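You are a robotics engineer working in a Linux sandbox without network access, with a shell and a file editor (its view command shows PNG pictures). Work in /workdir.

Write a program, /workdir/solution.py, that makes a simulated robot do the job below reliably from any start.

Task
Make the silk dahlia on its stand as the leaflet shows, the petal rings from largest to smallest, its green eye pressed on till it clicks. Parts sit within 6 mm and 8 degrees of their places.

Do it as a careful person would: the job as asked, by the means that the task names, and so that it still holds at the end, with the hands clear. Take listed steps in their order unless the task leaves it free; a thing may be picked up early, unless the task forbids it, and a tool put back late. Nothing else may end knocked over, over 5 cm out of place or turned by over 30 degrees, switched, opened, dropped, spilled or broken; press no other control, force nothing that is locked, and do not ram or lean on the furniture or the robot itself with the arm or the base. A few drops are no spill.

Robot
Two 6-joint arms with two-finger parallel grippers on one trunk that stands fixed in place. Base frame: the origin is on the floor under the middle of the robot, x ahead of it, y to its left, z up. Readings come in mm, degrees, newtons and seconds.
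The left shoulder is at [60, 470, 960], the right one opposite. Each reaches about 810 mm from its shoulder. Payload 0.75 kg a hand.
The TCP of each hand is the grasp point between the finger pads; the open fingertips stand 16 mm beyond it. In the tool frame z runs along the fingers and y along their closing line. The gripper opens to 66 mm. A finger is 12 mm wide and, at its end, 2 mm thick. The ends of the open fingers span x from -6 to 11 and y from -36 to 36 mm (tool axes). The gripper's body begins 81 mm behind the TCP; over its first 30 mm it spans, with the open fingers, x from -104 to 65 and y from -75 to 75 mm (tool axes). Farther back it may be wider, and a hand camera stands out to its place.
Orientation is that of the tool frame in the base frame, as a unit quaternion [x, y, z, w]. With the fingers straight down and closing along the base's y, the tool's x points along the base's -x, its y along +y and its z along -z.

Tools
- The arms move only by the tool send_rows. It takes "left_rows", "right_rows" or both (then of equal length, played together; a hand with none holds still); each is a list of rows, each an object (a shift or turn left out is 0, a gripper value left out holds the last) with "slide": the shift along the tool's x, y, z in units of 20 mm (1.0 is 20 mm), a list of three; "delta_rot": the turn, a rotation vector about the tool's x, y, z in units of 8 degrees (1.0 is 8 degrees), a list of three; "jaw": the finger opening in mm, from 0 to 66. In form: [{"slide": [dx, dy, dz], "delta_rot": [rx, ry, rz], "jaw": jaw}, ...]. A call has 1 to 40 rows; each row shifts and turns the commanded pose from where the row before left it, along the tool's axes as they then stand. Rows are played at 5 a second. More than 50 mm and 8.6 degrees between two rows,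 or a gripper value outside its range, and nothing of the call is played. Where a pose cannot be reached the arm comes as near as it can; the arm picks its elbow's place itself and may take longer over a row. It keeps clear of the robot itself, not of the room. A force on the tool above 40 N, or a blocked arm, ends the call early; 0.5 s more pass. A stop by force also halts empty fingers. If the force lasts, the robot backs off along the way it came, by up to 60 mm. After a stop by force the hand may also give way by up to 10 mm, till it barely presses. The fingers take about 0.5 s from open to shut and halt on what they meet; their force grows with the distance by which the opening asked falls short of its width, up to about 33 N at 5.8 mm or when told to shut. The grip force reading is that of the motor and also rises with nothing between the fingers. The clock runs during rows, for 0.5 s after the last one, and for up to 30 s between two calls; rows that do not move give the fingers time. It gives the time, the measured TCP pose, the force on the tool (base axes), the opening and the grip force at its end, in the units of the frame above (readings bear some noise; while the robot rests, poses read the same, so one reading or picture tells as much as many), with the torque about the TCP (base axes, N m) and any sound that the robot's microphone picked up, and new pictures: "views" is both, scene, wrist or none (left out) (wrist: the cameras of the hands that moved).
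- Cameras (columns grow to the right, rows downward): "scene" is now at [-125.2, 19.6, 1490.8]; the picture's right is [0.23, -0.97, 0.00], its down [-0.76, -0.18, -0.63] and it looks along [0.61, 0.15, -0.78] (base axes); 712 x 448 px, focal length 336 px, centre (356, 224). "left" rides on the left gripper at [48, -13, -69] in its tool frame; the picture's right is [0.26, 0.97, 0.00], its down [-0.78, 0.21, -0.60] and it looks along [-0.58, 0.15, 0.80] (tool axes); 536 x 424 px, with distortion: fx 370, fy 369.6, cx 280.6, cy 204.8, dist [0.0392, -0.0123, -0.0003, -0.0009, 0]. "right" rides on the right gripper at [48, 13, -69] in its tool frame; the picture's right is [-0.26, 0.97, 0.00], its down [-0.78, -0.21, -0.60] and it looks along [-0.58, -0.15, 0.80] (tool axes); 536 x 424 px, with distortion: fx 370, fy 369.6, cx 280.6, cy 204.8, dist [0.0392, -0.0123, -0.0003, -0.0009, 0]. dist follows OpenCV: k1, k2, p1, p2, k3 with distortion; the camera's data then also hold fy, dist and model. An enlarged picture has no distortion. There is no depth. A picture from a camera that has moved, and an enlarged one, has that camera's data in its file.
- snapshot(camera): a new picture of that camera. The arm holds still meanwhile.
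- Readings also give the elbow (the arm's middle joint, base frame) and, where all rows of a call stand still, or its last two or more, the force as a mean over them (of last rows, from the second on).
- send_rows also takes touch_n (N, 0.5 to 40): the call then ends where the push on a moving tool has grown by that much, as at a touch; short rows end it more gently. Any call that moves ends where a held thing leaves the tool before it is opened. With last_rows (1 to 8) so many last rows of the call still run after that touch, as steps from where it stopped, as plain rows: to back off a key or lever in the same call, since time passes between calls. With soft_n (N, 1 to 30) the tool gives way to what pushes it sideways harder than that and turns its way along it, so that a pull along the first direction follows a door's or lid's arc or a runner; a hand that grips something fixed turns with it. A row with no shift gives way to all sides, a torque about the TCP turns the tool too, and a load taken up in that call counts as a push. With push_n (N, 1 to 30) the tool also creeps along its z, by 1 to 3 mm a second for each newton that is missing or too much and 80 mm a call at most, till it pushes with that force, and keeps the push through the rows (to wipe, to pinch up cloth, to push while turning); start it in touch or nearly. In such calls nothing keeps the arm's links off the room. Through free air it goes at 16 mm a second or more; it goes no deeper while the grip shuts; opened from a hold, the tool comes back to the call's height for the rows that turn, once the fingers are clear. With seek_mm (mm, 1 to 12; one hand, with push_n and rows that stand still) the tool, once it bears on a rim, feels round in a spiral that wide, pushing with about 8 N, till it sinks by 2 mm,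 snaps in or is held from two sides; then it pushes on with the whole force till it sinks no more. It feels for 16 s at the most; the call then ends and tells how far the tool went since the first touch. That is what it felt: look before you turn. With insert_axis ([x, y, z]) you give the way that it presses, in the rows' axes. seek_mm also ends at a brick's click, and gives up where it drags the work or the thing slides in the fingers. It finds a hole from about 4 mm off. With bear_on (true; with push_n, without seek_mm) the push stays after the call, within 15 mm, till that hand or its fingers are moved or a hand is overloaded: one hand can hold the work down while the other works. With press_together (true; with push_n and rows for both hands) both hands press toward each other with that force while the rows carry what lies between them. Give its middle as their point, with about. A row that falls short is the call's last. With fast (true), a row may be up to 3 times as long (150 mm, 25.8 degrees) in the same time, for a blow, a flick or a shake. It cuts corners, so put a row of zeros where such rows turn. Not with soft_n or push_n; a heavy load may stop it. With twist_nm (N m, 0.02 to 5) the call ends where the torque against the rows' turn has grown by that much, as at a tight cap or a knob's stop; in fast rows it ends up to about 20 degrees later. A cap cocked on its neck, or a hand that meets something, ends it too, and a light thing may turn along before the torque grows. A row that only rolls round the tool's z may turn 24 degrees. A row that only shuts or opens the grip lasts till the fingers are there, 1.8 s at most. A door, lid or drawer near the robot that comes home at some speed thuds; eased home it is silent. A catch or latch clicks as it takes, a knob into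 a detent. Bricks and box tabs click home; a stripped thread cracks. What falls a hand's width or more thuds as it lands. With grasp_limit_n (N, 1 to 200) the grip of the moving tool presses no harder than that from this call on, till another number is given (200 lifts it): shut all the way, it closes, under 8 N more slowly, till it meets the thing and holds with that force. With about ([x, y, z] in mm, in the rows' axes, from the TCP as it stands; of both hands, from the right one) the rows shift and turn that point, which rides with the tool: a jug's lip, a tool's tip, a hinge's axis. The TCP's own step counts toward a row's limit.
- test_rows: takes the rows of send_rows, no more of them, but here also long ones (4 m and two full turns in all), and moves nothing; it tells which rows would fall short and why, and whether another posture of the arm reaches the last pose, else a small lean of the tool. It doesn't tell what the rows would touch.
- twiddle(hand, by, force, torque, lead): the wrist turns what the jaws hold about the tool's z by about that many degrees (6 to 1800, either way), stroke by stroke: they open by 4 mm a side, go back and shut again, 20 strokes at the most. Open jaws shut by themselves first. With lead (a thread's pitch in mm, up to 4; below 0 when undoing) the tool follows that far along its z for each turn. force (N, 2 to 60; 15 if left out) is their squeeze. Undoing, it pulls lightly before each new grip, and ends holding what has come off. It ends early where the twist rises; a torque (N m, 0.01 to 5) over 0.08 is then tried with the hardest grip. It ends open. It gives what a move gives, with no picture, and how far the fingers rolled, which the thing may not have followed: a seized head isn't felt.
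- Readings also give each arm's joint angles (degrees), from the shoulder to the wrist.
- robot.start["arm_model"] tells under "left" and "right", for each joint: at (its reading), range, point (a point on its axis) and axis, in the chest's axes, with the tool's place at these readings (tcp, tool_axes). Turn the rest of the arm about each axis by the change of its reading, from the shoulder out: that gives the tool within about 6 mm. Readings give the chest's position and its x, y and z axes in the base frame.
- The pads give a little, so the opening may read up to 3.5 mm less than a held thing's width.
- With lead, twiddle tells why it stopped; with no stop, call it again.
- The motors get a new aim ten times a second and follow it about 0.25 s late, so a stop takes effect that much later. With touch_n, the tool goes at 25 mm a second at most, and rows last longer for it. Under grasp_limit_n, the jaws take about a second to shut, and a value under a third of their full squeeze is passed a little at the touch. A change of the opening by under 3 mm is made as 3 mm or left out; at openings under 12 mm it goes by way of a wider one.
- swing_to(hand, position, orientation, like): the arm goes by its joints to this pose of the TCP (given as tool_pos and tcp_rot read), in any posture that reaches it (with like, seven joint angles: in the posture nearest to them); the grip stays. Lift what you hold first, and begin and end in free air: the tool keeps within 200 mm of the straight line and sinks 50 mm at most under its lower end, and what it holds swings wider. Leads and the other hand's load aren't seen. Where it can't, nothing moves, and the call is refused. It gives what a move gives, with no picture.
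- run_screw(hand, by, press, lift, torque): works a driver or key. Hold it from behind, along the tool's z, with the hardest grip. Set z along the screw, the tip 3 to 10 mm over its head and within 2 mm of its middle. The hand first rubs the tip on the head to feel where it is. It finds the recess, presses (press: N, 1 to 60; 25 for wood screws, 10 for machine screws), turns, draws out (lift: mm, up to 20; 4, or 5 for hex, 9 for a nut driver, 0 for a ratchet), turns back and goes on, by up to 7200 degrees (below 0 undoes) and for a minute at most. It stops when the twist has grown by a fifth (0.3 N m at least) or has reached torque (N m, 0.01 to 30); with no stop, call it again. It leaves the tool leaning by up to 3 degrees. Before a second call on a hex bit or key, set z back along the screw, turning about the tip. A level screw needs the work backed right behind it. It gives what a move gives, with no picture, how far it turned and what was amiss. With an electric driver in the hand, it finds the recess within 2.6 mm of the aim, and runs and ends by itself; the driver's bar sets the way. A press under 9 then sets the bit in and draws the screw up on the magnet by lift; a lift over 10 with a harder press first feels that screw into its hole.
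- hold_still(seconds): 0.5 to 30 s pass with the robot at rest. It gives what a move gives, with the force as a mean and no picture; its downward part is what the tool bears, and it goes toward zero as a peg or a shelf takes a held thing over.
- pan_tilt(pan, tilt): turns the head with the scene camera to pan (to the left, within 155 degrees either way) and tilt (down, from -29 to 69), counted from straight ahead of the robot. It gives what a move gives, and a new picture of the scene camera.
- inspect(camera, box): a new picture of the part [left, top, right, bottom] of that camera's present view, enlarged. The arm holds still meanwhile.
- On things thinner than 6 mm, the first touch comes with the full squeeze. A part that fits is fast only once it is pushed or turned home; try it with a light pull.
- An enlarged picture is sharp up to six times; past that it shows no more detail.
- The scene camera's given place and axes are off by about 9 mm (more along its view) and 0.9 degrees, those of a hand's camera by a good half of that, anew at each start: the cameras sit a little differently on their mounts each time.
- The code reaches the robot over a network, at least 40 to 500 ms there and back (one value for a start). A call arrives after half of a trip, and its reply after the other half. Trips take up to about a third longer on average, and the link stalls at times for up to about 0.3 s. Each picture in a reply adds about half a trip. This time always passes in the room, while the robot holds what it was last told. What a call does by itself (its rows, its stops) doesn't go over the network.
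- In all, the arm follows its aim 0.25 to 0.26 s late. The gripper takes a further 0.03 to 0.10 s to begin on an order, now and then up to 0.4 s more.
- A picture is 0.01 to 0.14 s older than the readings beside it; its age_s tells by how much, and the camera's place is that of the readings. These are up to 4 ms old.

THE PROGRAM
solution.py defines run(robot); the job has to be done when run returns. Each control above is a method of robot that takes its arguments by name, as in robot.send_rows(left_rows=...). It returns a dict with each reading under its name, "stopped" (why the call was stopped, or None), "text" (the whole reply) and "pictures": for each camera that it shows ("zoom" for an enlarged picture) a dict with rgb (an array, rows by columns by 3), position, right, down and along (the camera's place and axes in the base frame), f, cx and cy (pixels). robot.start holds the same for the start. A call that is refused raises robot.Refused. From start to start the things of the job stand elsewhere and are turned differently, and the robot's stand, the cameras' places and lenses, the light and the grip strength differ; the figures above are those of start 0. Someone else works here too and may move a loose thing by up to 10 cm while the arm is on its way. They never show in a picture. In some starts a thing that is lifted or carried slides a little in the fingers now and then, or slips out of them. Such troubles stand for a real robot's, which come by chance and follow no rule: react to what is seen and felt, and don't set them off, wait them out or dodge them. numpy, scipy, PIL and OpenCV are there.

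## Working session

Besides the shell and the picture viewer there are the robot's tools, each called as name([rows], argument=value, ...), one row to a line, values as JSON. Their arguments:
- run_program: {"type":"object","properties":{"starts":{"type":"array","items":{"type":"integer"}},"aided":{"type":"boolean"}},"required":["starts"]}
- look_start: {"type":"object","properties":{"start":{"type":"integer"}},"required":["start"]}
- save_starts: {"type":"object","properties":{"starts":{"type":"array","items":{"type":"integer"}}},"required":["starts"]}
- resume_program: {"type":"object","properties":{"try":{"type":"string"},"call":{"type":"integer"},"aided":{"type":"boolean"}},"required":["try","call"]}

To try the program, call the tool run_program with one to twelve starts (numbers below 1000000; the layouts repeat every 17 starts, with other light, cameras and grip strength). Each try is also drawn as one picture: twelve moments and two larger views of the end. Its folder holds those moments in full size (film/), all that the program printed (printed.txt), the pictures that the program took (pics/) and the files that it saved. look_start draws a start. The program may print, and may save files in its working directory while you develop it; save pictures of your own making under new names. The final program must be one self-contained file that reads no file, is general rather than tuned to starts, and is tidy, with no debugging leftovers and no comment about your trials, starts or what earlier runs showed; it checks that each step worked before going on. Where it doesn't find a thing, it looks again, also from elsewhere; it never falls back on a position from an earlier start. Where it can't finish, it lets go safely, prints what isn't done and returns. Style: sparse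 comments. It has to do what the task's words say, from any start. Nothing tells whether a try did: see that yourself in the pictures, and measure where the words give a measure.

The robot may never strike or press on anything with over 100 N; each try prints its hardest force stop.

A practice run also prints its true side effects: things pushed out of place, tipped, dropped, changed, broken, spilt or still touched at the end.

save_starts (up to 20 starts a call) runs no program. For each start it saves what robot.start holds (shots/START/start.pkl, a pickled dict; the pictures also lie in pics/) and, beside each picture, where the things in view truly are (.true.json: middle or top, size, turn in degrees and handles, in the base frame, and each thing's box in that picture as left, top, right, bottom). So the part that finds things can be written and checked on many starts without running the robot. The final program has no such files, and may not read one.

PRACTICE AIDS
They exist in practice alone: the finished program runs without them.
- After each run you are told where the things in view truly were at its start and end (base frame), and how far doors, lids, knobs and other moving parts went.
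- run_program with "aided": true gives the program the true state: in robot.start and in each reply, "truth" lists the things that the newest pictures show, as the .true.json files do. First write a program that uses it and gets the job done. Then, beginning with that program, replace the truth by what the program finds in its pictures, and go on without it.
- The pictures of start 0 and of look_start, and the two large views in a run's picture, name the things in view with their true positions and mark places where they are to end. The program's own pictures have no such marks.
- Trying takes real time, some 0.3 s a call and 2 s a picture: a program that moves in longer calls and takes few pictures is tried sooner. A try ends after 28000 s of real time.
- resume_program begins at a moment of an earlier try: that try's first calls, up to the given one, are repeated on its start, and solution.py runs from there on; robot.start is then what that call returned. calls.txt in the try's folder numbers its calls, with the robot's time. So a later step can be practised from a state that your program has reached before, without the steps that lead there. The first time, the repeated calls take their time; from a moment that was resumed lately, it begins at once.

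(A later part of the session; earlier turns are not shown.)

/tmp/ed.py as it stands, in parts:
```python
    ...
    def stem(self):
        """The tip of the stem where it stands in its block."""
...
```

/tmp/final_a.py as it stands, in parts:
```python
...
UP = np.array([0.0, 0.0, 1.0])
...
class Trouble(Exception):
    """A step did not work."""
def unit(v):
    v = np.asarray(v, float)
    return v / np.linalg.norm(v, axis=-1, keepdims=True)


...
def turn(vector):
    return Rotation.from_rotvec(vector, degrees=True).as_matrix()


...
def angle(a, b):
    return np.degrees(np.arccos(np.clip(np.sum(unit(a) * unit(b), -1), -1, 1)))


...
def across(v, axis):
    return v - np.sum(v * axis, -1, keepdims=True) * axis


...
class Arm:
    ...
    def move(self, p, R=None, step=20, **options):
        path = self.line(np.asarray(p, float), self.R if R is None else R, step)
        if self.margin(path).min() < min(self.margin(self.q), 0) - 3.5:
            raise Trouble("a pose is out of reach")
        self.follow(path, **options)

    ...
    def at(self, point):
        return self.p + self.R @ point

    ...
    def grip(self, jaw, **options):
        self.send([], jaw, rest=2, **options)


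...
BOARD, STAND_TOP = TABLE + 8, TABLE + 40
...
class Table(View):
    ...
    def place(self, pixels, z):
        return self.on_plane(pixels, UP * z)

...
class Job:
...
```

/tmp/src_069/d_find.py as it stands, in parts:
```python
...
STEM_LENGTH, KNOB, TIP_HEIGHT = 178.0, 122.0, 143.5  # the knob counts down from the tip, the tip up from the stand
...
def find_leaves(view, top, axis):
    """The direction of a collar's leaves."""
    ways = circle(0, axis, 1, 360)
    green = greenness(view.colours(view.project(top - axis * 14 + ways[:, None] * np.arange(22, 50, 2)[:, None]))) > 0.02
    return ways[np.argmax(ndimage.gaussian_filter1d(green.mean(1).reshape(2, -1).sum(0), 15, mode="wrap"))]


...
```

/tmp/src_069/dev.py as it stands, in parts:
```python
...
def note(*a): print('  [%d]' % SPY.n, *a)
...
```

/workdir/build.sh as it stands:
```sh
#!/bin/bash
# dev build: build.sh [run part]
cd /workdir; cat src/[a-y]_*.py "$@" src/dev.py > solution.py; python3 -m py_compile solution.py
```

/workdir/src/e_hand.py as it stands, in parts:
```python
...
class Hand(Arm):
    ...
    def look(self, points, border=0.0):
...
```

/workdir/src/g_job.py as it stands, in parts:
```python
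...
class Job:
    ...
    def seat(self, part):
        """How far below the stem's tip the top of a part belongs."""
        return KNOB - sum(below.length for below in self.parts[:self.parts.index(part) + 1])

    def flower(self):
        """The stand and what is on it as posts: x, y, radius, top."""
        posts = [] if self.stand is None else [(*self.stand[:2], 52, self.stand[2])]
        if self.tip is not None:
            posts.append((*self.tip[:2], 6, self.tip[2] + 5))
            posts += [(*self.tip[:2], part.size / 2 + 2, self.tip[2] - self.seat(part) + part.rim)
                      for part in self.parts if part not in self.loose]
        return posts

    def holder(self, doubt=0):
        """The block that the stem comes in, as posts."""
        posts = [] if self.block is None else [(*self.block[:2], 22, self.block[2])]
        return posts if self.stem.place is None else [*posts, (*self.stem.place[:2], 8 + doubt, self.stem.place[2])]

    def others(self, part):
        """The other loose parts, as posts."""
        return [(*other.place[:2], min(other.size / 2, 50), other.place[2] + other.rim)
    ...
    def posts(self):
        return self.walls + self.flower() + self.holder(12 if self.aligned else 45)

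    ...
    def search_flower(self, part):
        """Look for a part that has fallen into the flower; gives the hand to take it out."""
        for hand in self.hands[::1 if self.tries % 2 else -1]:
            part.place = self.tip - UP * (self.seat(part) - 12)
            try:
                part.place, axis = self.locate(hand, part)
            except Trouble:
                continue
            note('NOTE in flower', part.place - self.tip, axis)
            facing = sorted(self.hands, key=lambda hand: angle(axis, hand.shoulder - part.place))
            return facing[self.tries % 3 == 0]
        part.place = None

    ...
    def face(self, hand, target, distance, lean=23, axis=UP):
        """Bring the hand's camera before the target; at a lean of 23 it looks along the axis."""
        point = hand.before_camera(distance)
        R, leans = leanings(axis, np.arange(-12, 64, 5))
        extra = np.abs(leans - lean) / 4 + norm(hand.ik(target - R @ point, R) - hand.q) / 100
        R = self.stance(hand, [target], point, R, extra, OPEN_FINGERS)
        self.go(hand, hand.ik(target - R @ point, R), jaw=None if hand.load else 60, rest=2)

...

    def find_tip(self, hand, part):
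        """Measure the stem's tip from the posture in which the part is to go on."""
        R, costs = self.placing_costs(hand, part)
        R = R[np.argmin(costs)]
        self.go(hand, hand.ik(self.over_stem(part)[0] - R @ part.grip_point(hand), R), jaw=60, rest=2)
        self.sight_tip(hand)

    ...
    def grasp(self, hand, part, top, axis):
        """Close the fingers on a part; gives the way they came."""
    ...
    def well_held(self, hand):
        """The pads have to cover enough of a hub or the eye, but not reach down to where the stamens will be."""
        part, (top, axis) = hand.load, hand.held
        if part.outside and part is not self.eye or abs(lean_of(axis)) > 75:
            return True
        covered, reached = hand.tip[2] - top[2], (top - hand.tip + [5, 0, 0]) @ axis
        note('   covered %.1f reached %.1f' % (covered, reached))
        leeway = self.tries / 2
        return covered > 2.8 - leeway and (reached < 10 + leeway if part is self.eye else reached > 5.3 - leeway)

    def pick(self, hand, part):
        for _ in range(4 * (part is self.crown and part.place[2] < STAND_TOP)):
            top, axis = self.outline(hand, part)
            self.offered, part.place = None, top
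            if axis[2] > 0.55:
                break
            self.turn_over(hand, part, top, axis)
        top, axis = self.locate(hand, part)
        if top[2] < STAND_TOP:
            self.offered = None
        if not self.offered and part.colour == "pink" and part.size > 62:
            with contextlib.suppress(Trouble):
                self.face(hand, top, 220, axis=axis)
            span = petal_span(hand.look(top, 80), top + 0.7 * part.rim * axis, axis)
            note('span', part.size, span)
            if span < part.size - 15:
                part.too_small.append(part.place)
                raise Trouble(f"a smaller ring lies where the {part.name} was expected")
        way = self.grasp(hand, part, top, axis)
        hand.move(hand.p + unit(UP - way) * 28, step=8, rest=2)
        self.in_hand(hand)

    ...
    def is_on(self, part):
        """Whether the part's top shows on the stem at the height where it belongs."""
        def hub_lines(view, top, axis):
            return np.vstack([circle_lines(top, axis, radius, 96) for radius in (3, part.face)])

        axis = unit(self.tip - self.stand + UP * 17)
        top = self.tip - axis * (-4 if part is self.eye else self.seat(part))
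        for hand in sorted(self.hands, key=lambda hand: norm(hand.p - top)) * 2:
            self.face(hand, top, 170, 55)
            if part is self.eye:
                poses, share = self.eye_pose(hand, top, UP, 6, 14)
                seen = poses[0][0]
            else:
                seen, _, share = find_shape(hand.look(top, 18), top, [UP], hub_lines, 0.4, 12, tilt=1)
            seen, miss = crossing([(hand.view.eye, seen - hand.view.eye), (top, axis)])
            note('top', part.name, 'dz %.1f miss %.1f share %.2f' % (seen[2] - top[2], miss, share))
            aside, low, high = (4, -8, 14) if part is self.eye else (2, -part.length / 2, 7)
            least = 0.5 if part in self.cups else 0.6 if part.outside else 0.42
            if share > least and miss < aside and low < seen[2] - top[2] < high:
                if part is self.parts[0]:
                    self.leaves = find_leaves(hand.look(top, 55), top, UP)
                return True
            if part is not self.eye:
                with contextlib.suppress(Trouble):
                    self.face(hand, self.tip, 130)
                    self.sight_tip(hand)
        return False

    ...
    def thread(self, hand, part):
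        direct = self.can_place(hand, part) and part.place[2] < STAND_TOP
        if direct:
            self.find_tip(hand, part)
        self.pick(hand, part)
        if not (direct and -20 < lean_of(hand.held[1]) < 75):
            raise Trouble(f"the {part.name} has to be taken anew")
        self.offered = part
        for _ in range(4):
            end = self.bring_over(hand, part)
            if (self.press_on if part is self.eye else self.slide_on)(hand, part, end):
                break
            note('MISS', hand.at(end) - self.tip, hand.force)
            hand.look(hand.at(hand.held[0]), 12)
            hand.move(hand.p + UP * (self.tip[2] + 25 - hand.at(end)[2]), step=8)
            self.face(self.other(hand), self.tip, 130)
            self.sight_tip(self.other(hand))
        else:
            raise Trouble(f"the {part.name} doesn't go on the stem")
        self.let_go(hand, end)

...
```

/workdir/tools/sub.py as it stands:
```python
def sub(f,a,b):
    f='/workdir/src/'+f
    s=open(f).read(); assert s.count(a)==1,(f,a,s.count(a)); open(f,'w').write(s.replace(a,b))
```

View /tmp/m.png

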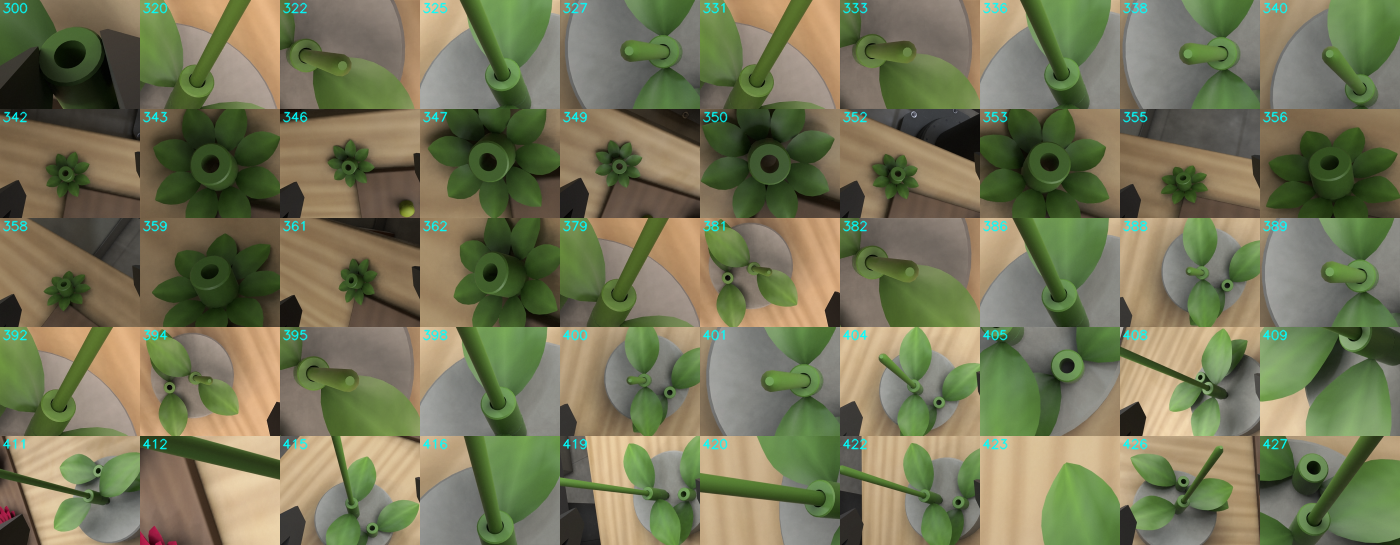

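```bash
cd /workdir && sed -n 1,200p src/d_find.py
```

```text
RAYS = 192
STEM_LENGTH, KNOB, TIP_HEIGHT = 178.0, 122.0, 143.5  # the knob counts down from the tip, the tip up from the stand
STEM_TIP = ((1, 0), (2.46, 3.5), (2.46, 8))
PROFILES = {"yellow": ((10.9, -4.9), (14.9, -2.8), (14.9, -1.6), (8.7, 8.8)),
            "green": ((1, 0), (2.5, 3.5), (6.4, KNOB), (6.4, KNOB + 11), (2.5, STEM_LENGTH))}
EYE_PROFILE = ((3, 0.3), (6.2, 1.4), (8, 3.7), (8, 13.4), (7.4, 14))


def edge_field(view, scale):
    """Edge directions as doubled angles, with strong edges counting no more than clear ones."""
    small = cv2.resize(view.rgb, None, fx=scale, fy=scale, interpolation=cv2.INTER_AREA)
    small = cv2.GaussianBlur(np.log(small + 25), (0, 0), 0.6)
    gx, gy = (cv2.Sobel(small, cv2.CV_32F, *d) / 8 for d in ((1, 0), (0, 1)))
    field = np.dstack([(gx * gx - gy * gy).sum(2), (2 * gx * gy).sum(2)])
    return field / (norm(field)[..., None] + 0.03 ** 2)


def candidates(view, guess, axes, shape, detail, spread, sizes=(0.92, 1, 1.08), count=5):
    """Places and axes near the guess at which a shape fits the edges best; detail is in mm."""
    scale = min(1.0, 1 / view.scale(guess) / detail)
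    field = edge_field(view, scale)
    middle = view.project(guess)
    best, which, tried = np.full(field.shape[:2], -9, np.float32), np.zeros(field.shape[:2], int), []
    for axis in axes:
        pixels, normals = line_outline(view, shape(view, guess, axis))
        doubled = np.stack([normals[:, 0] ** 2 - normals[:, 1] ** 2, 2 * normals[:, 0] * normals[:, 1]], 1)
        for size in sizes:
            cells = np.round((pixels - middle)[:, ::-1] * scale * size).astype(int)
            half = np.abs(cells).max()
            kernel = np.zeros((2 * half + 1, 2 * half + 1, 2), np.float32)
            np.add.at(kernel, tuple(cells.T + half), doubled / len(cells))
            score = sum(cv2.filter2D(field[..., k], -1, kernel[..., k], borderType=cv2.BORDER_CONSTANT) for k in (0, 1))
            which[score > best] = len(tried)
            best = np.maximum(best, score)
            tried.append((axis, size))
    rows, columns = np.nonzero((best == ndimage.maximum_filter(best, 7)) & (best > 0.12))
    pixels = (np.stack([columns, rows], 1) + 0.5) / scale
    near = np.nonzero(norm(pixels - middle) < spread * view.scale(guess))[0]
    found = []
    for i in near[np.argsort(-best[rows[near], columns[near]])][:count]:
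        axis, size = tried[which[rows[i], columns[i]]]
        found.append((view.eye + view.ray(pixels[i]) * view.depth(guess) / size, axis))
    return found


def axes_round(axis, most):
    """Directions that cover a cone about the axis."""
    u, v = cross_axes(axis)
    found = [axis]
    for tilt in np.arange(14, most + 1, 14):
        for a in np.linspace(0, 2 * np.pi, int(tilt / 2.4), endpoint=False):
            found.append(turn((u * np.cos(a) + v * np.sin(a)) * tilt) @ axis)
    return found


def circle_poses(view, pixels, radius):
    """The two (centre, axis) of a circle of this radius that is seen through these pixels."""
    ahead = unit(view.ray(pixels.mean(0)))
    frame = np.array([*cross_axes(ahead), ahead])
    local = view.ray(pixels) @ frame.T
    x, y = (local[:, :2] / local[:, 2:]).T
    a, b, c, d, e = np.linalg.lstsq(np.stack([x * x, 2 * x * y, y * y, 2 * x, 2 * y], 1), np.ones(len(x)), rcond=None)[0]
    (low, mid, high), vectors = np.linalg.eigh([[a, b, d], [b, c, e], [d, e, -1]])
    if not low < 0 < mid:
        return []
    along, aside = vectors[:, 0] * np.sign(vectors[2, 0]) @ frame, vectors[:, 2] @ frame
    s, c = np.sqrt((high - mid) / (high - low)), np.sqrt((mid - low) / (high - low))
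    return [(view.eye + radius * (k * low * s * aside + high * c * along) / np.sqrt(-low * high), -k * s * aside - c * along)
            for k in (-1, 1)]


def first_edges(view, centre, axis, start, end):
    """Going from one radius of a plain face to another, the radius at which its colour first changes, all round."""
    radii = np.linspace(start, end, int(abs(end - start) * view.scale(centre) * 2) + 8)
    strip = view.colours(view.project(centre + circle(0, axis, 1, RAYS)[:, None] * radii[:, None]))
    slope = norm(np.gradient(ndimage.gaussian_filter(strip, (1.5, 1.5, 0), mode=("wrap", "nearest", "nearest")), axis=1))
    most, grain = slope.max(1, keepdims=True), np.median(slope[:, :len(radii) // 4])
    ridge = (slope == ndimage.maximum_filter1d(slope, 9, 1)) & (slope > np.clip(3 * grain + 0.12, 0.03 * most, 0.7 * most))
    peak = ridge[:, 1:-1].argmax(1) + 1
    a, b, c = (slope[np.arange(RAYS), peak + k] for k in (-1, 0, 1))
    found = start + (peak + 0.5 * (a - c) / np.minimum(a - 2 * b + c, -1e-9)) * (radii[1] - start)
    return np.where(ridge[:, 1:-1].any(1), found, 0)


def rounded(radii, width):
    """The radii of the ellipse that most of these lie on."""
    a = np.arange(RAYS) * 2 * np.pi / RAYS
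    waves = np.stack([np.ones(RAYS), np.cos(a), np.sin(a), np.cos(2 * a), np.sin(2 * a)], 1)
    spacings = np.array([[0, 2, 4, 6, 8], [0, 1.25, 2.5, 3.75, 5], [0, 1, 2, 5, 6.5], [0, 1.5, 3.3, 4.8, 7.3]]) * RAYS / 10
    picks = (np.arange(RAYS)[:, None, None] + spacings.astype(int)).reshape(-1, 5) % RAYS
    fits = np.linalg.solve(waves[picks], radii[picks][..., None])[..., 0] @ waves.T
    fit = fits[np.argmax(np.sum((radii > 0) / (1 + ((fits - radii) / width) ** 2), 1))]
    for _ in range(4):
        weight = 1 / (1 + ((fit - radii) / width) ** 2)
        fit = waves @ np.linalg.lstsq(waves * weight[:, None], radii * weight, rcond=None)[0]
    return fit


def fit_bore(view, centre, axis, bore, face):
    """Both poses of a bore's rim in a flat, plain face, and a mark up to 1."""
    for _ in range(3):
        pixel = 1 / view.scale(centre)
        found = first_edges(view, centre, axis, bore + 1.9, bore - 1.3)
        radii = rounded(found, 0.7 * pixel)
        rim = view.project(centre + circle(0, axis, 1, RAYS) * radii[:, None])
        poses = circle_poses(view, rim, bore) if np.abs(radii - bore).max() < 2.2 else []
        if not poses:
            return [(centre, axis)] * 2, 0.0
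        poses.sort(key=lambda pose: -pose[1] @ axis)
        centre, axis = poses[0]
    outer = first_edges(view, centre, axis, (bore + face) / 2, face + 1.2)
    return poses, np.mean(np.abs(found - radii) < pixel) * min(1, 0.4 + np.mean(np.abs(outer - face) < 0.3 + pixel))


def find_bore(view, guess, axis, bore, face, spread, tilt, posts=()):
    def shape(view, top, axis):
        return np.vstack([circle_lines(top, axis, radius, 96) for radius in (bore, face)])

    best = [(guess, axis)] * 2, 0.0
    found = candidates(view, guess, axes_round(axis, tilt), shape, bore / 5, spread)
    for centre, start in [*found, (guess, axis), *((centre, axis) for centre, _ in found)]:
        poses, mark = fit_bore(view, centre, start, bore, face)
        if mark > best[1] and 0.8 < view.depth(poses[0][0]) / view.depth(guess) < 1.25 and gap_to(poses[0][0], posts) > 0:
            best = sorted(poses, key=lambda pose: -pose[1] @ axis), mark
        if best[1] > 0.85:
            break
    return best


def find_shape(view, guess, axes, shape, detail, spread, fits=None, tilt=3, count=8):
    """The best fit of a shape near the guess, as (top, axis, share); `fits` can turn a fit down."""
    best = guess, axes[0], 0.0
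    for top, axis in candidates(view, guess, axes, shape, detail, spread, (0.96, 1, 1.04), count):
        reach = max(4, int(1.5 * detail * view.scale(guess)))
        found = fit_shape([view], shape, top, axis, (reach, max(2, reach // 2), 2), (0.02 * view.depth(guess), tilt))
        if found[2] > best[2] and (fits is None or fits(view, *found[:2])):
            best = found
        if best[2] > 0.85:
            break
    return best


def tip_lines(view, top, axis):
    return np.vstack([circle_lines(top, axis, 1, 48), turned_lines(view, top, axis, STEM_TIP, 0.35, True)])


def hole_lines(view, top, axis):
    return np.vstack([circle_lines(top, axis, 4.5), circle_lines(top - 2 * axis, axis, 3.0, 32)])


def rim_lines(view, top, axis):
    return circle_lines(top, axis, 50, 96)


def eye_lines(view, middle, axis):
    return turned_lines(view, middle + 7 * axis, axis, EYE_PROFILE, 1)


def find_eye(view, middle, axes, spread, tilt):
    """Fit the eye's outline to the patch of its own hue."""
    hue, saturation, _ = cv2.split(cv2.cvtColor(view.rgb / 255, cv2.COLOR_RGB2HSV))
    rows, columns = np.indices(hue.shape)
    near = norm(np.dstack([columns, rows]) - view.project(middle)) < (spread + 4) * view.scale(middle)
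    lime = near & (np.abs(hue - 74) < 17) & (saturation > 0.4)
    if not lime.any():
        return middle, axes[0], 0.0
    patch = copy.copy(view)
    likeness = np.clip(1.6 - np.abs(hue - np.median(hue[lime])) / 11, 0, 1) * np.clip((saturation - 0.15) / 0.2, 0, 1)
    patch.rgb = np.dstack([120 * cv2.GaussianBlur(likeness, (0, 0), 1)] * 3)
    best = middle, axes[0], 0.0
    for axis in axes:
        found = find_shape(patch, middle, [axis], eye_lines, 0.8, spread, tilt=tilt, count=2)
        if found[2] > best[2] + 0.03:
            best = found
    return best


def is_green(view, top, axis):
    red, green, blue = np.median(view.colours(view.project(circle(top, axis, 0.6, 16))), 0)
    return green > 0.97 * red and 0.36 * green < blue < 0.9 * green


def is_dark(view, top, axis):
    inner, outer = (view.colours(view.project(circle(top, axis, radius, 16))).sum(1) for radius in (1.5, 7))
    return np.median(inner) < 0.7 * np.percentile(outer, 25)


FEATURES = {"stem's tip": (tip_lines, 0.14, 0.66, is_green),
            "stand's hole": (hole_lines, 0.6, 0.42, is_dark)}


def greenness(colours):
    red, green, blue = np.moveaxis(colours, -1, 0)
    return (green - np.maximum(red, blue)) / (red + green + blue + 10)


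def find_rod(view, guess):
    """How far the stem lies to the side of the guess, and that side's direction."""
```

```bash
cd /workdir && cat src/f_table.py; cat tools/drop.py; cat src/dev.py
```

```text
PINE = np.array([170, 142, 106])
LEAFLET = ((-205, 0), (205, 0)), ((-200, 95), (200, 95)), ((-210, 0), (-210, 130)), ((210, 0), (210, 130))


def blurred(image, width):
    return cv2.GaussianBlur(image.astype(np.float32), (0, 0), width, borderType=cv2.BORDER_REPLICATE)


def room(mask):
    """The distance from each pixel to the nearest one outside the mask."""
    return cv2.distanceTransform(mask.astype(np.uint8), cv2.DIST_L2, 5)


def peaks(score, least, apart):
    """Pixels of the score's peaks, the highest first."""
    rows, columns = np.nonzero((score > least) & (score == ndimage.maximum_filter(score, apart)))
    found = []
    for k in np.argsort(-score[rows, columns])[:200]:
        if all(norm(pixel - [columns[k], rows[k]]) > apart / 2 for pixel in found):
            found.append(np.array([columns[k], rows[k]], float))
    return found


def match(image, shape, reach, turns, step=2):
    """How much more of the image lies inside shape(u, v) than round it, and at which turn most so."""
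    small = cv2.resize(image.astype(np.float32), None, fx=1 / step, fy=1 / step, interpolation=cv2.INTER_AREA)
    y, x = np.mgrid[-reach // step:reach // step + 1, -reach // step:reach // step + 1] * step
    scores = []
    for c, s, _ in heading(turns):
        inside, outside = shape(x * c + y * s, y * c - x * s)
        scores.append(cv2.filter2D(small, -1, np.float32(inside / inside.sum() - outside / outside.sum())))
    size, best = image.shape[::-1], np.float32(turns)[np.argmax(scores, 0)]
    return cv2.resize(np.max(scores, 0), size), cv2.resize(best, size, interpolation=cv2.INTER_NEAREST)


def collar_shape(u, v):
    leaves = np.hypot((np.abs(u) - 34) / 27, v / 15)
    return (leaves < 0.9) | (np.hypot(u, v) < 6), (leaves > 1.2) & (leaves < 1.5) & (np.abs(u) > 10)


def rod_shape(u, v):
    return (np.abs(u) < 88) & (np.abs(v) < 2.5), (np.abs(u) < 88) & (np.abs(np.abs(v) - 11) < 3)


class Table(View):
    """Pictures from one place, joined to a view straight down with a pixel to the millimetre of the table."""

    def __init__(self, views):
        eye, corner = views[0].eye, np.array(AREA)[::-1, 0]
        Camera.__init__(self, eye, [[0, 1, 0], [1, 0, 0], -UP], eye[2] - TABLE, eye[1::-1] - corner, np.ptp(AREA, 1)[::-1])
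        self.pixels = np.dstack(np.indices(self.size[::-1])[::-1]) + 0.5
        self.points = self.place(self.pixels, TABLE)
        total, weights = 0.0, 1e-6
        for view in views:
            pixels = view.project(self.points)
            weight = np.clip(np.minimum(pixels, view.size - pixels).min(-1), 0, 20) * (view.depth(self.points) > 0)
            total, weights = total + view.colours(pixels) * weight[..., None], weights + weight
        self.open = weights > 2
        rgb = total / weights[..., None]
        self.rgb = blurred(rgb * PINE / np.median(rgb[self.open], 0), 0.7)
        hue, self.saturation, self.value = cv2.split(cv2.cvtColor(self.rgb / 255, cv2.COLOR_RGB2HSV))
        self.hue = (hue + 90) % 360 - 90

    def place(self, pixels, z):
        return self.on_plane(pixels, UP * z)

    def coloured(self, low, high, saturation):
        return self.open & (self.hue > low) & (self.hue < high) & (self.saturation > saturation)

    def outline(self, points):
        mask = np.zeros(self.open.shape, np.uint8)
        return cv2.fillConvexPoly(mask, cv2.convexHull(self.project(points).astype(np.int32)), 1) > 0

    def covered(self, posts):
        """What lies in or behind these posts."""
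        mask = np.zeros(self.open.shape, bool)
        for x, y, radius, top in posts:
            mask |= self.outline(np.vstack([circle([x, y, z], UP, radius) for z in (TABLE, min(top, self.eye[2] - 60))]))
        return mask

    def top(self):
        """What lies behind the table's front edge."""
        wood = blurred(self.coloured(20, 55, 0.2) & (self.value > 0.36), 4) > 0.8
        right, left = np.median(wood.argmax(0).reshape(2, -1), 1)
        return self.pixels[..., 1] > right + (left - right) * (2 * self.pixels[..., 0] / self.size[0] - 0.5) + 12

    def leaflet(self):
        """Posts along the leaflet, which leans back by 30 degrees; found by its edges and its lowest rule."""
        field, best = edge_field(self, 0.25), (0.1, [])
        feet = np.stack(np.meshgrid(np.arange(590, 850, 4), np.arange(-240, 241, 4), TABLE), -1).reshape(-1, 1, 3)
        for back, size in itertools.product(heading(np.arange(-18, 19, 2)), (0.97, 1, 1.03)):
            sheet, scores = np.array([np.cross(UP, back), back / 2 + UP * 0.866]) * size, []
            for line in LEAFLET:
                pixels = self.project(feet + np.linspace(*line, 24) @ sheet)
                dx, dy = unit(pixels[:, -1] - pixels[:, 0]).T
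                found = cv2.remap(field, np.float32(pixels / 4 - 0.5), None, cv2.INTER_LINEAR).mean(1)
                scores.append(np.maximum(found[:, 0] * (dy * dy - dx * dx) - found[:, 1] * 2 * dx * dy, 0.03))
            score = np.exp(np.log(scores).mean(0))
            if score.max() > best[0]:
                best = score.max(), feet[np.argmax(score)] + back * 58 + sheet[0] * np.arange(-180, 181, 20)[:, None]
        return [(x, y, 66, 1005) for x, y, _ in best[1]]

    def stand(self, guess, spread):
        """The middle of the stand's top."""
        def is_grey(view, top, axis):
            columns, rows = np.clip(view.project(circle(top, axis, 42)), 0, view.size - 1).astype(int).T
            return np.percentile(self.saturation[rows, columns], 20) < 0.2

        top, _, share = find_shape(self, guess, [UP], rim_lines, 2, spread, is_grey, 0.1, 20)
        return self.place(self.project(top), STAND_TOP) if share > 0.3 else None

    def rods(self):
        """What is green, and what of that is thin."""
        green = self.coloured(52, 150, 0.25)
        return green, green & (room(room(green) < 5) > 7)

    def standing_stem(self):
        """The stem's tip."""
        green, thin = self.rods()
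        heights = np.arange(-KNOB - 10, 11, 2)
        tips = self.place(self.pixels[thin][::2], BOARD + STEM_LENGTH)
        pixels = np.moveaxis(self.project(tips[:, None] + UP * heights[:, None]) - 0.5, -1, 0)[::-1]
        green, thin = (ndimage.map_coordinates(np.float32(room(~mask) < 3), pixels, order=0) for mask in (green, thin))
        score = (green @ (heights < 0) + thin @ np.where((heights > -KNOB) & (heights < 0), 1, -2)) / len(heights) / 2
        return tips[np.argmax(score)] if score.max(initial=0) > 0.5 else None

    def lying_stem(self):
        """The stem's middle."""
        found = peaks(match(self.rods()[1], rod_shape, 90, np.arange(0, 180, 2.0))[0], 0.35, 100)
        return self.place(found[0], BOARD) if found else None

    def greens(self, collars, posts):
        """Pixels that may be leaf collars, and those that may be the calyx."""
        green, found = self.coloured(76, 150, 0.25) & ~self.covered(posts), []
        green = room(room(green) < 4) <= 4
        for _ in range(collars):
            score, turns = match(green, collar_shape, 80, np.arange(0, 180, 10.0))
            for pixel in peaks(score, 0.55, 60)[:1]:
                c, s, _ = heading(turns[int(pixel[1]), int(pixel[0])])
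                offsets = self.pixels - pixel
                green &= np.hypot((offsets @ [c, s] / 68) ** 2, (offsets @ [-s, c] / 25) ** 2) > 1
                found.append(pixel)
        rest = peaks(blurred(green, 12), 0.07, 45)
        return found + rest[::-1], rest

    def pinks(self):
        """The middle, width and thickest place of each pink patch; patches that touch are parted at their neck."""
        pink = ndimage.binary_fill_holes(self.coloured(-60, 10, 0.2))
        depth, labels = blurred(room(pink), 4), ndimage.label(pink)[0]
        seeds = np.array(peaks(depth, 7, 51)).reshape(-1, 2)
        cells = tuple(seeds.astype(int).T[::-1])
        found = []
        for k, label in enumerate(labels[cells]):
            pixels = self.pixels[labels == label]
            pixels = pixels[np.argmin(norm(pixels[:, None] - seeds) - depth[cells] + 1e4 * (labels[cells] != label), 1) == k]
            if len(pixels) > 300:
                points = self.place(cv2.convexHull(np.float32(pixels))[:, 0], BOARD + 18)
                points = across(points, unit(points.mean(0) - self.eye))
                found.append((pixels.mean(0), norm(points[:, None] - points).max(), seeds[k]))
        return found

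    def creams(self, posts):
        """The cream ring hardly differs from the table but by the edges of its petals."""
        white = self.open & (self.saturation < 0.22) & (self.value > 0.8)
        plain = (self.coloured(12, 55, 0) & (self.saturation < 0.62) | white) & ~self.covered(posts)
        light = np.log(self.value + 0.05)
        gy, gx = np.gradient(light - blurred(light, 2.5))
        strength = np.hypot(gx, gy) + 1e-6
        weight = np.clip(strength / 0.012 - 0.6, 0, 1) * (room(plain) > 7) * (self.value > 0.9 * blurred(self.value, 14))
        xx, xy, yy = (blurred(weight * a * b / strength ** 2, 11) for a, b in ((gx, gx), (gx, gy), (gy, gy)))
        score = xx + yy - np.hypot(xx - yy, 2 * xy)
        return peaks(score, 0.14, 50)[:3]

    def find(self, parts, posts):
        """Places at which each part may lie, the likeliest first; the posts are things that could pass for one."""
        collars, calyxes = self.greens(sum(part.colour == "leaf" for part in parts), posts)
        pixels = {"leaf": collars, "green": calyxes, "cream": self.creams(posts),
                  "yellow": peaks(blurred(self.coloured(30, 52, 0.68), 8), 0.15, 40),
                  "lime": peaks(blurred(room(self.coloured(52, 78, 0.5)) > 2.5, 5), 0.15, 30)}
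        found = {part: pixels.get(part.colour, []) for part in parts}
        rings, pinks = [part for part in parts if part.colour == "pink"], self.pinks()
        misfit = np.array([width for _, width, _ in pinks]) - 0.965 * np.array([ring.size for ring in rings])[:, None]
        refused = [[sum(norm(self.project(place) - pixel) < 25 for place in ring.too_small) for pixel, _, _ in pinks]
                   for ring in rings]
        cost = np.minimum(misfit ** 2, 200 + np.abs(misfit)) + 500 * np.reshape(refused, misfit.shape)
        for ring, pink in zip(*linear_sum_assignment(cost)):
            if misfit[ring, pink] > -30:
                middle, _, thickest = pinks[pink]
                found[rings[ring]] = [middle if misfit[ring, pink] < 10 else thickest]
        return {part: [np.r_[self.place(pixel, BOARD + (part.length + part.rim) * 0.6)[:2], BOARD + part.length]
                       for pixel in found[part]] for part in parts}

    def free_spots(self, hands, radius, things, posts):
        """Bare places on the table, first those well within these hands' reach and with room to work."""
        light = blurred(self.rgb[..., 1], 5)
        bare = (self.coloured(30, 64, 0.08) | self.open & (light > 0.95 * light.max())) & ~self.covered(things)
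        bare &= (np.abs(self.rgb[..., 1] - light) < 0.15 * light) & (light > 0.75 * ndimage.grey_closing(light, (1, 331)))
        gap = room(np.pad(blurred(bare, 1.5) > 0.5, 1))[1:-1, 1:-1] - radius
        reach = np.max([np.abs(norm(self.points[..., :2] - hand.shoulder[:2]) - 470) for hand in hands], 0)
        cost = np.maximum(35 - gap, 0) * 10 + reach + 10 * np.maximum(reach - 190, 0)
        room_round = np.minimum(gap_to(self.points, posts), self.points[..., 1] - AREA[1][0] - 20)
        cost += 200 * (self.points[..., 0] < 340) + np.maximum(140 - room_round, 0)
        return self.points[::25, ::25].reshape(-1, 3)[np.argsort(cost[::25, ::25].ravel())[:150]]


import random as _random
_follow = Arm.follow
_doomed = set(_random.sample(range(12), 2))
_names = ["stem"] + [p.name for p in leaflet_parts()]
def follow(self, path, jaw=None, **options):
    part = getattr(self, 'load', None)
    if part and _names.index(part.name) in _doomed and len(path) > 6 and norm(self.fk(np.array(path)[-1])[0] - self.p) > 90:
        _doomed.discard(_names.index(part.name))
        k = _random.randint(1, len(path))
        _follow(self, path[:k], jaw)
        note('NOTE DROP', part.name, self.p)
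        self.grip(min(self.width + 9, 66)); self.grip(0)
        raise Trouble("test drop")
    return _follow(self, path, jaw, **options)
Arm.follow = follow


import pickle as _pickle, traceback as _tb, time as _time
class Spy:
    def __init__(s, robot):
        s._r = robot; s.start = robot.start; s.Refused = robot.Refused; s.log = []; s.tag = None; s.n = 0; s.truth = {}
        s.t = 0
    def __getattr__(s, name):
        f = getattr(s._r, name)
        def call(**k):
            s.n += 1
            r = f(**k)
            e = {a: b for a, b in r.items() if a not in ('pictures', 'arm_model')}
            e['pictures'] = {c: {**{a: b for a, b in p.items() if a != 'rgb'}, 'png': cv2.imencode('.jpg', p['rgb'][..., ::-1], [cv2.IMWRITE_JPEG_QUALITY, 96, cv2.IMWRITE_JPEG_SAMPLING_FACTOR, cv2.IMWRITE_JPEG_SAMPLING_FACTOR_444])[1]} for c, p in (r.get('pictures') or {}).items()}
            s.t = r.get('t', s.t)
            if r.get('heard'): print('  [%d] HEARD' % s.n, r['heard'])
            if r.get('stopped'): print('  [%d] STOP' % s.n, r['stopped'])
            s.log.append(dict(n=s.n, call=name, args=k, tag=s.tag, r=e))
            return r
        return call
    def save(s):
        _pickle.dump(dict(start=s.start, log=s.log), open('log.pkl', 'wb'))
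np.set_printoptions(precision=2, suppress=True, linewidth=200)
_F = open('notes.txt', 'w')
_print = print
def print(*a):
    _print(*a, file=_F, flush=True)
    if str(a[0]).startswith(('Stopped', 'The ')): _print(*a)
def note(*a): print('  [%d]' % SPY.n, *a)
_run = run
def run(robot):
    global SPY
    SPY = Spy(robot)
    try:
        _run(SPY)
    except Exception:
        print(_tb.format_exc()); _print(_tb.format_exc()[-300:])
    SPY.save()
    print('END calls', SPY.n, 'cpu', round(_time.process_time()))
_fs = find_shape
def find_shape(view, guess, axes, shape, *a, **k):
    out = _fs(view, guess, axes, shape, *a, **k)
    if 'SPY' in globals() and shape.__name__ != 'eye_lines':
        SPY.log[-1].setdefault('shape', []).append((shape.__name__, view.eye, view.axes, guess, axes, [x for x in a if not callable(x)], out))
    return out
_fb = find_bore
def find_bore(view, *a):
    out = _fb(view, *a)
    if 'SPY' in globals(): SPY.log[-1].setdefault('bore', []).append((view.eye, view.axes, a, out))
    return out
_run2 = run
def run(robot):
    import resource
    _run2(robot)
    print('rss', resource.getrusage(resource.RUSAGE_SELF).ru_maxrss // 1024)
```

```bash
cd /workdir && cp -r src /tmp/src_075 && python3 - <<'E'
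import sys; sys.path.insert(0,'tools')
from sub import sub
sub('g_job.py','''            posts.append((*self.tip[:2], 6, self.tip[2] + 5))
            posts += [(*self.tip[:2], part.size / 2 + 2, self.tip[2] - self.seat(part) + part.rim)
                      for part in self.parts if part not in self.loose]
        return posts
''','''            posts.append((*self.tip[:2], 6, self.tip[2] + 5))
            if self.under_leaves():
                return posts + [(*(self.tip + self.leaves * out)[:2], 13, self.tip[2] - KNOB + 10) for out in (-46, -22, 22, 46)]
            posts += [(*self.tip[:2], part.size / 2 + 2, self.tip[2] - self.seat(part) + part.rim)
                      for part in self.parts if part not in self.loose]
        return posts

    def under_leaves(self):
        """Whether a part has fallen onto the stand, below the leaves on the stem."""
        part = self.offered
        return part in self.parts[1:3] and part.place is not None and STAND_TOP < part.place[2] < self.tip[2] - KNOB + 12
''')
sub('g_job.py','''        """Look for a part that has fallen into the flower; gives the hand to take it out."""
        for hand in self.hands[::1 if self.tries % 2 else -1]:
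            part.place = self.tip - UP * (self.seat(part) - 12)
''','''        """Look for a part that has fallen into the flower or onto the stand; gives the hand to take it out."""
        heights = [self.tip[2] - self.seat(part) + 12] + [STAND_TOP + part.length] * (part in self.parts[1:3])
        for height, hand in itertools.product(heights, self.hands[::1 if self.tries % 2 else -1]):
            part.place = np.r_[self.tip[:2], height]
''')
sub('g_job.py','''            facing = sorted(self.hands, key=lambda hand: angle(axis, hand.shoulder - part.place))
''','''            side = across(part.place - self.tip, UP) if self.under_leaves() else axis
            facing = sorted(self.hands, key=lambda hand: angle(side, hand.shoulder - part.place))
''')
sub('g_job.py','''        way = self.grasp(hand, part, top, axis)
        hand.move(''','''        under = self.under_leaves()
        way = self.grasp(hand, part, top, axis)
        if under:
            out = across(top - self.tip, UP)
            hand.move(hand.p + UP * 5, step=3)
            hand.move(hand.p + unit(out) * (62 + part.size / 2) - out, step=8)
        hand.move(''')
sub('g_job.py','''                if part is self.parts[0]:
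                    self.leaves = find_leaves(hand.look(top, 55), top, UP)
                return True''','''                return True''')
sub('g_job.py','''        if direct:
            self.find_tip(hand, part)
''','''        if direct:
            if part is self.parts[1]:
                self.sight_leaves(hand)
            self.find_tip(hand, part)
''')
sub('g_job.py','''    def find_tip(self, hand, part):''','''    def sight_leaves(self, hand):
        top = self.tip - UP * self.seat(self.parts[0])
        self.face(hand, top, 170, 55)
        self.leaves = find_leaves(hand.look(top, 55), top, UP)
        note('leaves', np.degrees(np.arctan2(*self.leaves[1::-1])))

    def find_tip(self, hand, part):''')
E
grep -n "def find_leaves" -A16 src/d_find.py; grep -n "self.leaves" src/g_job.py; sed -n 1,86p src/e_hand.py
```

```text
212:def find_leaves(view, top, axis):
213-    """The direction of a collar's leaves."""
214-    ways = circle(0, axis, 1, 360)
215-    green = greenness(view.colours(view.project(top - axis * 14 + ways[:, None] * np.arange(22, 50, 2)[:, None]))) > 0.02
216-    return ways[np.argmax(ndimage.gaussian_filter1d(green.mean(1).reshape(2, -1).sum(0), 15, mode="wrap"))]
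217-
218-
219-def petal_span(view, top, axis):
220-    """The width of a pink ring; the gaps between its petals make it some 8 mm less than its size."""
221-    radii = np.arange(15, 85)
222-    pixels = view.project(top + circle(0, axis, 1, 96)[:, None] * radii[:, None])
223-    red, green, blue = np.moveaxis(view.colours(pixels), -1, 0)
224-    pink = (red + blue - 2 * green) / (red + green + blue + 10)
225-    ends = np.argmax(pink < 0.6 * np.percentile(pink[:, 5], 25), 1)
226-    seen = view.shows(pixels[np.arange(96), ends]) & (ends > 0)
227-    return 2 * np.percentile(radii[ends[seen]], 65) if seen.any() else 2 * radii[-1]
228-
17:        self.place, self.seen_axis, self.leaves = None, None, np.zeros(3)
49:        self.head = self.table = self.tabletop = self.stand = self.block = self.tip = self.leaves = self.offered = None
66:                return posts + [(*(self.tip + self.leaves * out)[:2], 13, self.tip[2] - KNOB + 10) for out in (-46, -22, 22, 46)]
480:        self.leaves = find_leaves(hand.look(top, 55), top, UP)
481:        note('leaves', np.degrees(np.arctan2(*self.leaves[1::-1])))
492:        off = 0.0 if self.leaves is None else 90 - np.abs(angle(leaves, self.leaves) - 90)
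639:            if part.colour == "leaf" and self.leaves is not None: note('askew', angle(R @ part.leaves, self.leaves))


def finger_corners(width, side):
    """One finger, from the middle of the fingertips: its end, and a section 18 mm farther back."""
    y = width / 2 + 0.05
    corners = [(5, y, 0), (-5, y, 0), (-5, y + 1.6, 0), (5, y + 1.6, 0),
               (7.9, y + 2.05, -18), (-11.9, y + 2.05, -18), (-11.9, y + 10.85, -18), (7.9, y + 10.85, -18)]
    return np.array(corners) * [1, side, 1]


class Hand(Arm):
    """An arm with its camera."""

    def __init__(self, robot, hand):
        super().__init__(robot, hand)
        first = View(robot.start["pictures"][hand])
        self.lens = first.f, first.middle, first.size
        self.mount = np.array([47.8, -12.64 * self.side, -69.45]), Rotation.from_matrix(first.axes @ self.R).as_matrix()
        self.bias = first.eye - self.p - self.R @ self.mount[0]
        self.tip = np.array([3.3, 0.0, 17.5])
        self.load = self.held = self.view = None
        self.forget()

    def forget(self):
        self.seat, self.sightings = self.mount, []
        self.correct(np.zeros(6))

    def release(self, jaw):
        self.unload()
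        self.load = None
        self.grip(jaw)

    def parking(self):
        """Out of the way; with a load farther from the shoulder."""
        return PARK + [0, 25, -25, 0, 0, 0] if self.load else PARK

    def before_camera(self, distance):
        """A point that the camera sees just above the fingertips."""
        return self.seat[0] + unit(self.tip - self.seat[0] + [8, 0, 0]) * distance

    def load_balls(self):
        if self.load is None:
            return OPEN_FINGERS
        top, axis = self.held
        if self.load.name == "stem":
            return np.array([[*(top - axis * depth), 7] for depth in range(0, 179, 22)])
        end = top - axis * self.load.length
        return np.c_[np.vstack([circle(end, axis, self.load.size / 2 * k, 12) for k in (0.05, 0.5, 1)]), np.full(36, 3)]

    def camera(self):
        return Camera(self.p + self.R @ self.seat[0], self.seat[1] @ self.R.T, *self.lens)

    def look(self, points, border=0.0):
        box = self.camera().box(points, border)
        view = View(self.robot.inspect(camera=self.hand, box=box)["pictures"]["zoom"])
        R = Rotation.from_matrix(view.axes.T @ self.mount[1]).as_matrix()
        view.bias = view.eye - R @ self.mount[0] - self.told[0]
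        self.locate(view.eye - R @ self.mount[0], R)
        camera = self.camera()
        view.eye, view.axes, self.view = camera.eye, camera.axes, view
        return view

    def fit_errors(self, seen):
        """Fit the joints' offsets and the camera's seat to all sightings of one point; gives its place and scatter."""
        self.sightings.append((self.motors, self.view.axes @ (seen - self.view.eye)))
        motors, point = (np.array(column) for column in zip(*self.sightings))
        spread = np.array([0.01, 0.5, 0.5, 3, 2, 3, 4, 4, 5, 0.6, 0.6, 0.6, 1])
        ray, far = unit(point), norm(point) / 150

        def places(x):
            p, R = self.fk(motors + x[:6])
            axes = R @ (self.mount[1] @ turn(x[9:12])).T
            seen = p + R @ (self.mount[0] + x[6:9]) + np.einsum("nij,nj->ni", axes, point * (1 + x[12] / 100 * far[:, None]))
            return seen, axes

        def errors(x):
            seen, axes = places(x)
            miss = np.einsum("nji,nj->ni", axes, seen - x[13:])
            return np.r_[across(miss, ray).ravel() / 0.2, np.sum(miss * ray, 1) / (0.5 * far ** 2), x[:13] / spread]

        x = np.r_[np.zeros(13), places(np.zeros(13))[0][0]]
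        x = least_squares(errors, least_squares(errors, x).x, loss="soft_l1").x
        self.seat = self.mount[0] + x[6:9], self.mount[1] @ turn(x[9:12])
        self.correct(x[:6])
        return x[13:], 0.2 * np.sort(norm(errors(x)[:3 * len(point)].reshape(-1, 3)))[-2:][0]
```

```bash
cd /workdir && cat > tools/ontop.py <<'E'


import random as _random
_bring = Job.bring_over
_doomed = {"second leaf collar", "calyx"}
def bring_over(self, hand, part):
    end = _bring(self, hand, part)
    if part.name in _doomed:
        _doomed.discard(part.name)
        hand.move(hand.p + UP * 25)
        side = np.cross(UP, self.leaves) * _random.choice([-1, 1])
        hand.move(hand.p + turn(UP * _random.uniform(-50, 50)) @ side * _random.uniform(18, 38))
        note('NOTE DROP', part.name, hand.at(end) - self.tip)
        hand.grip(min(hand.width + 9, 66)); hand.grip(0)
        raise Trouble("test drop")
    return end
Job.bring_over = bring_over
_put = Job.put_on
def put_on(self, part):
    if part in self.parts[:3]:
        _put(self, part)
Job.put_on = put_on
E
./build.sh tools/ontop.py; cat tools/t.sh
```

```text
#!/bin/bash
# t.sh RUNPREFIX: only the unusual lines
for d in /workdir/runs/$1*; do echo "#### $d"; grep -E "^==|TROUBLE|MISS|STOP|HEARD|SURVEY (ste.* None|[^s].*)$|sight.*share 0.[0-5]|set down|pressed|END|in hand.*(moved ([4-9]|[1-9][0-9])|turned ([6-9]|[1-9][0-9])|mark 0\.[0-3])|NOTE" $d/notes.txt | grep -v -E "SURVEY .*\] \[|SURVEY stem None None|HEARD snap" | awk '/^==/{h=$0;next}{if(h){print h;h=""};print}' | cut -c1-${2:-130}; done
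```

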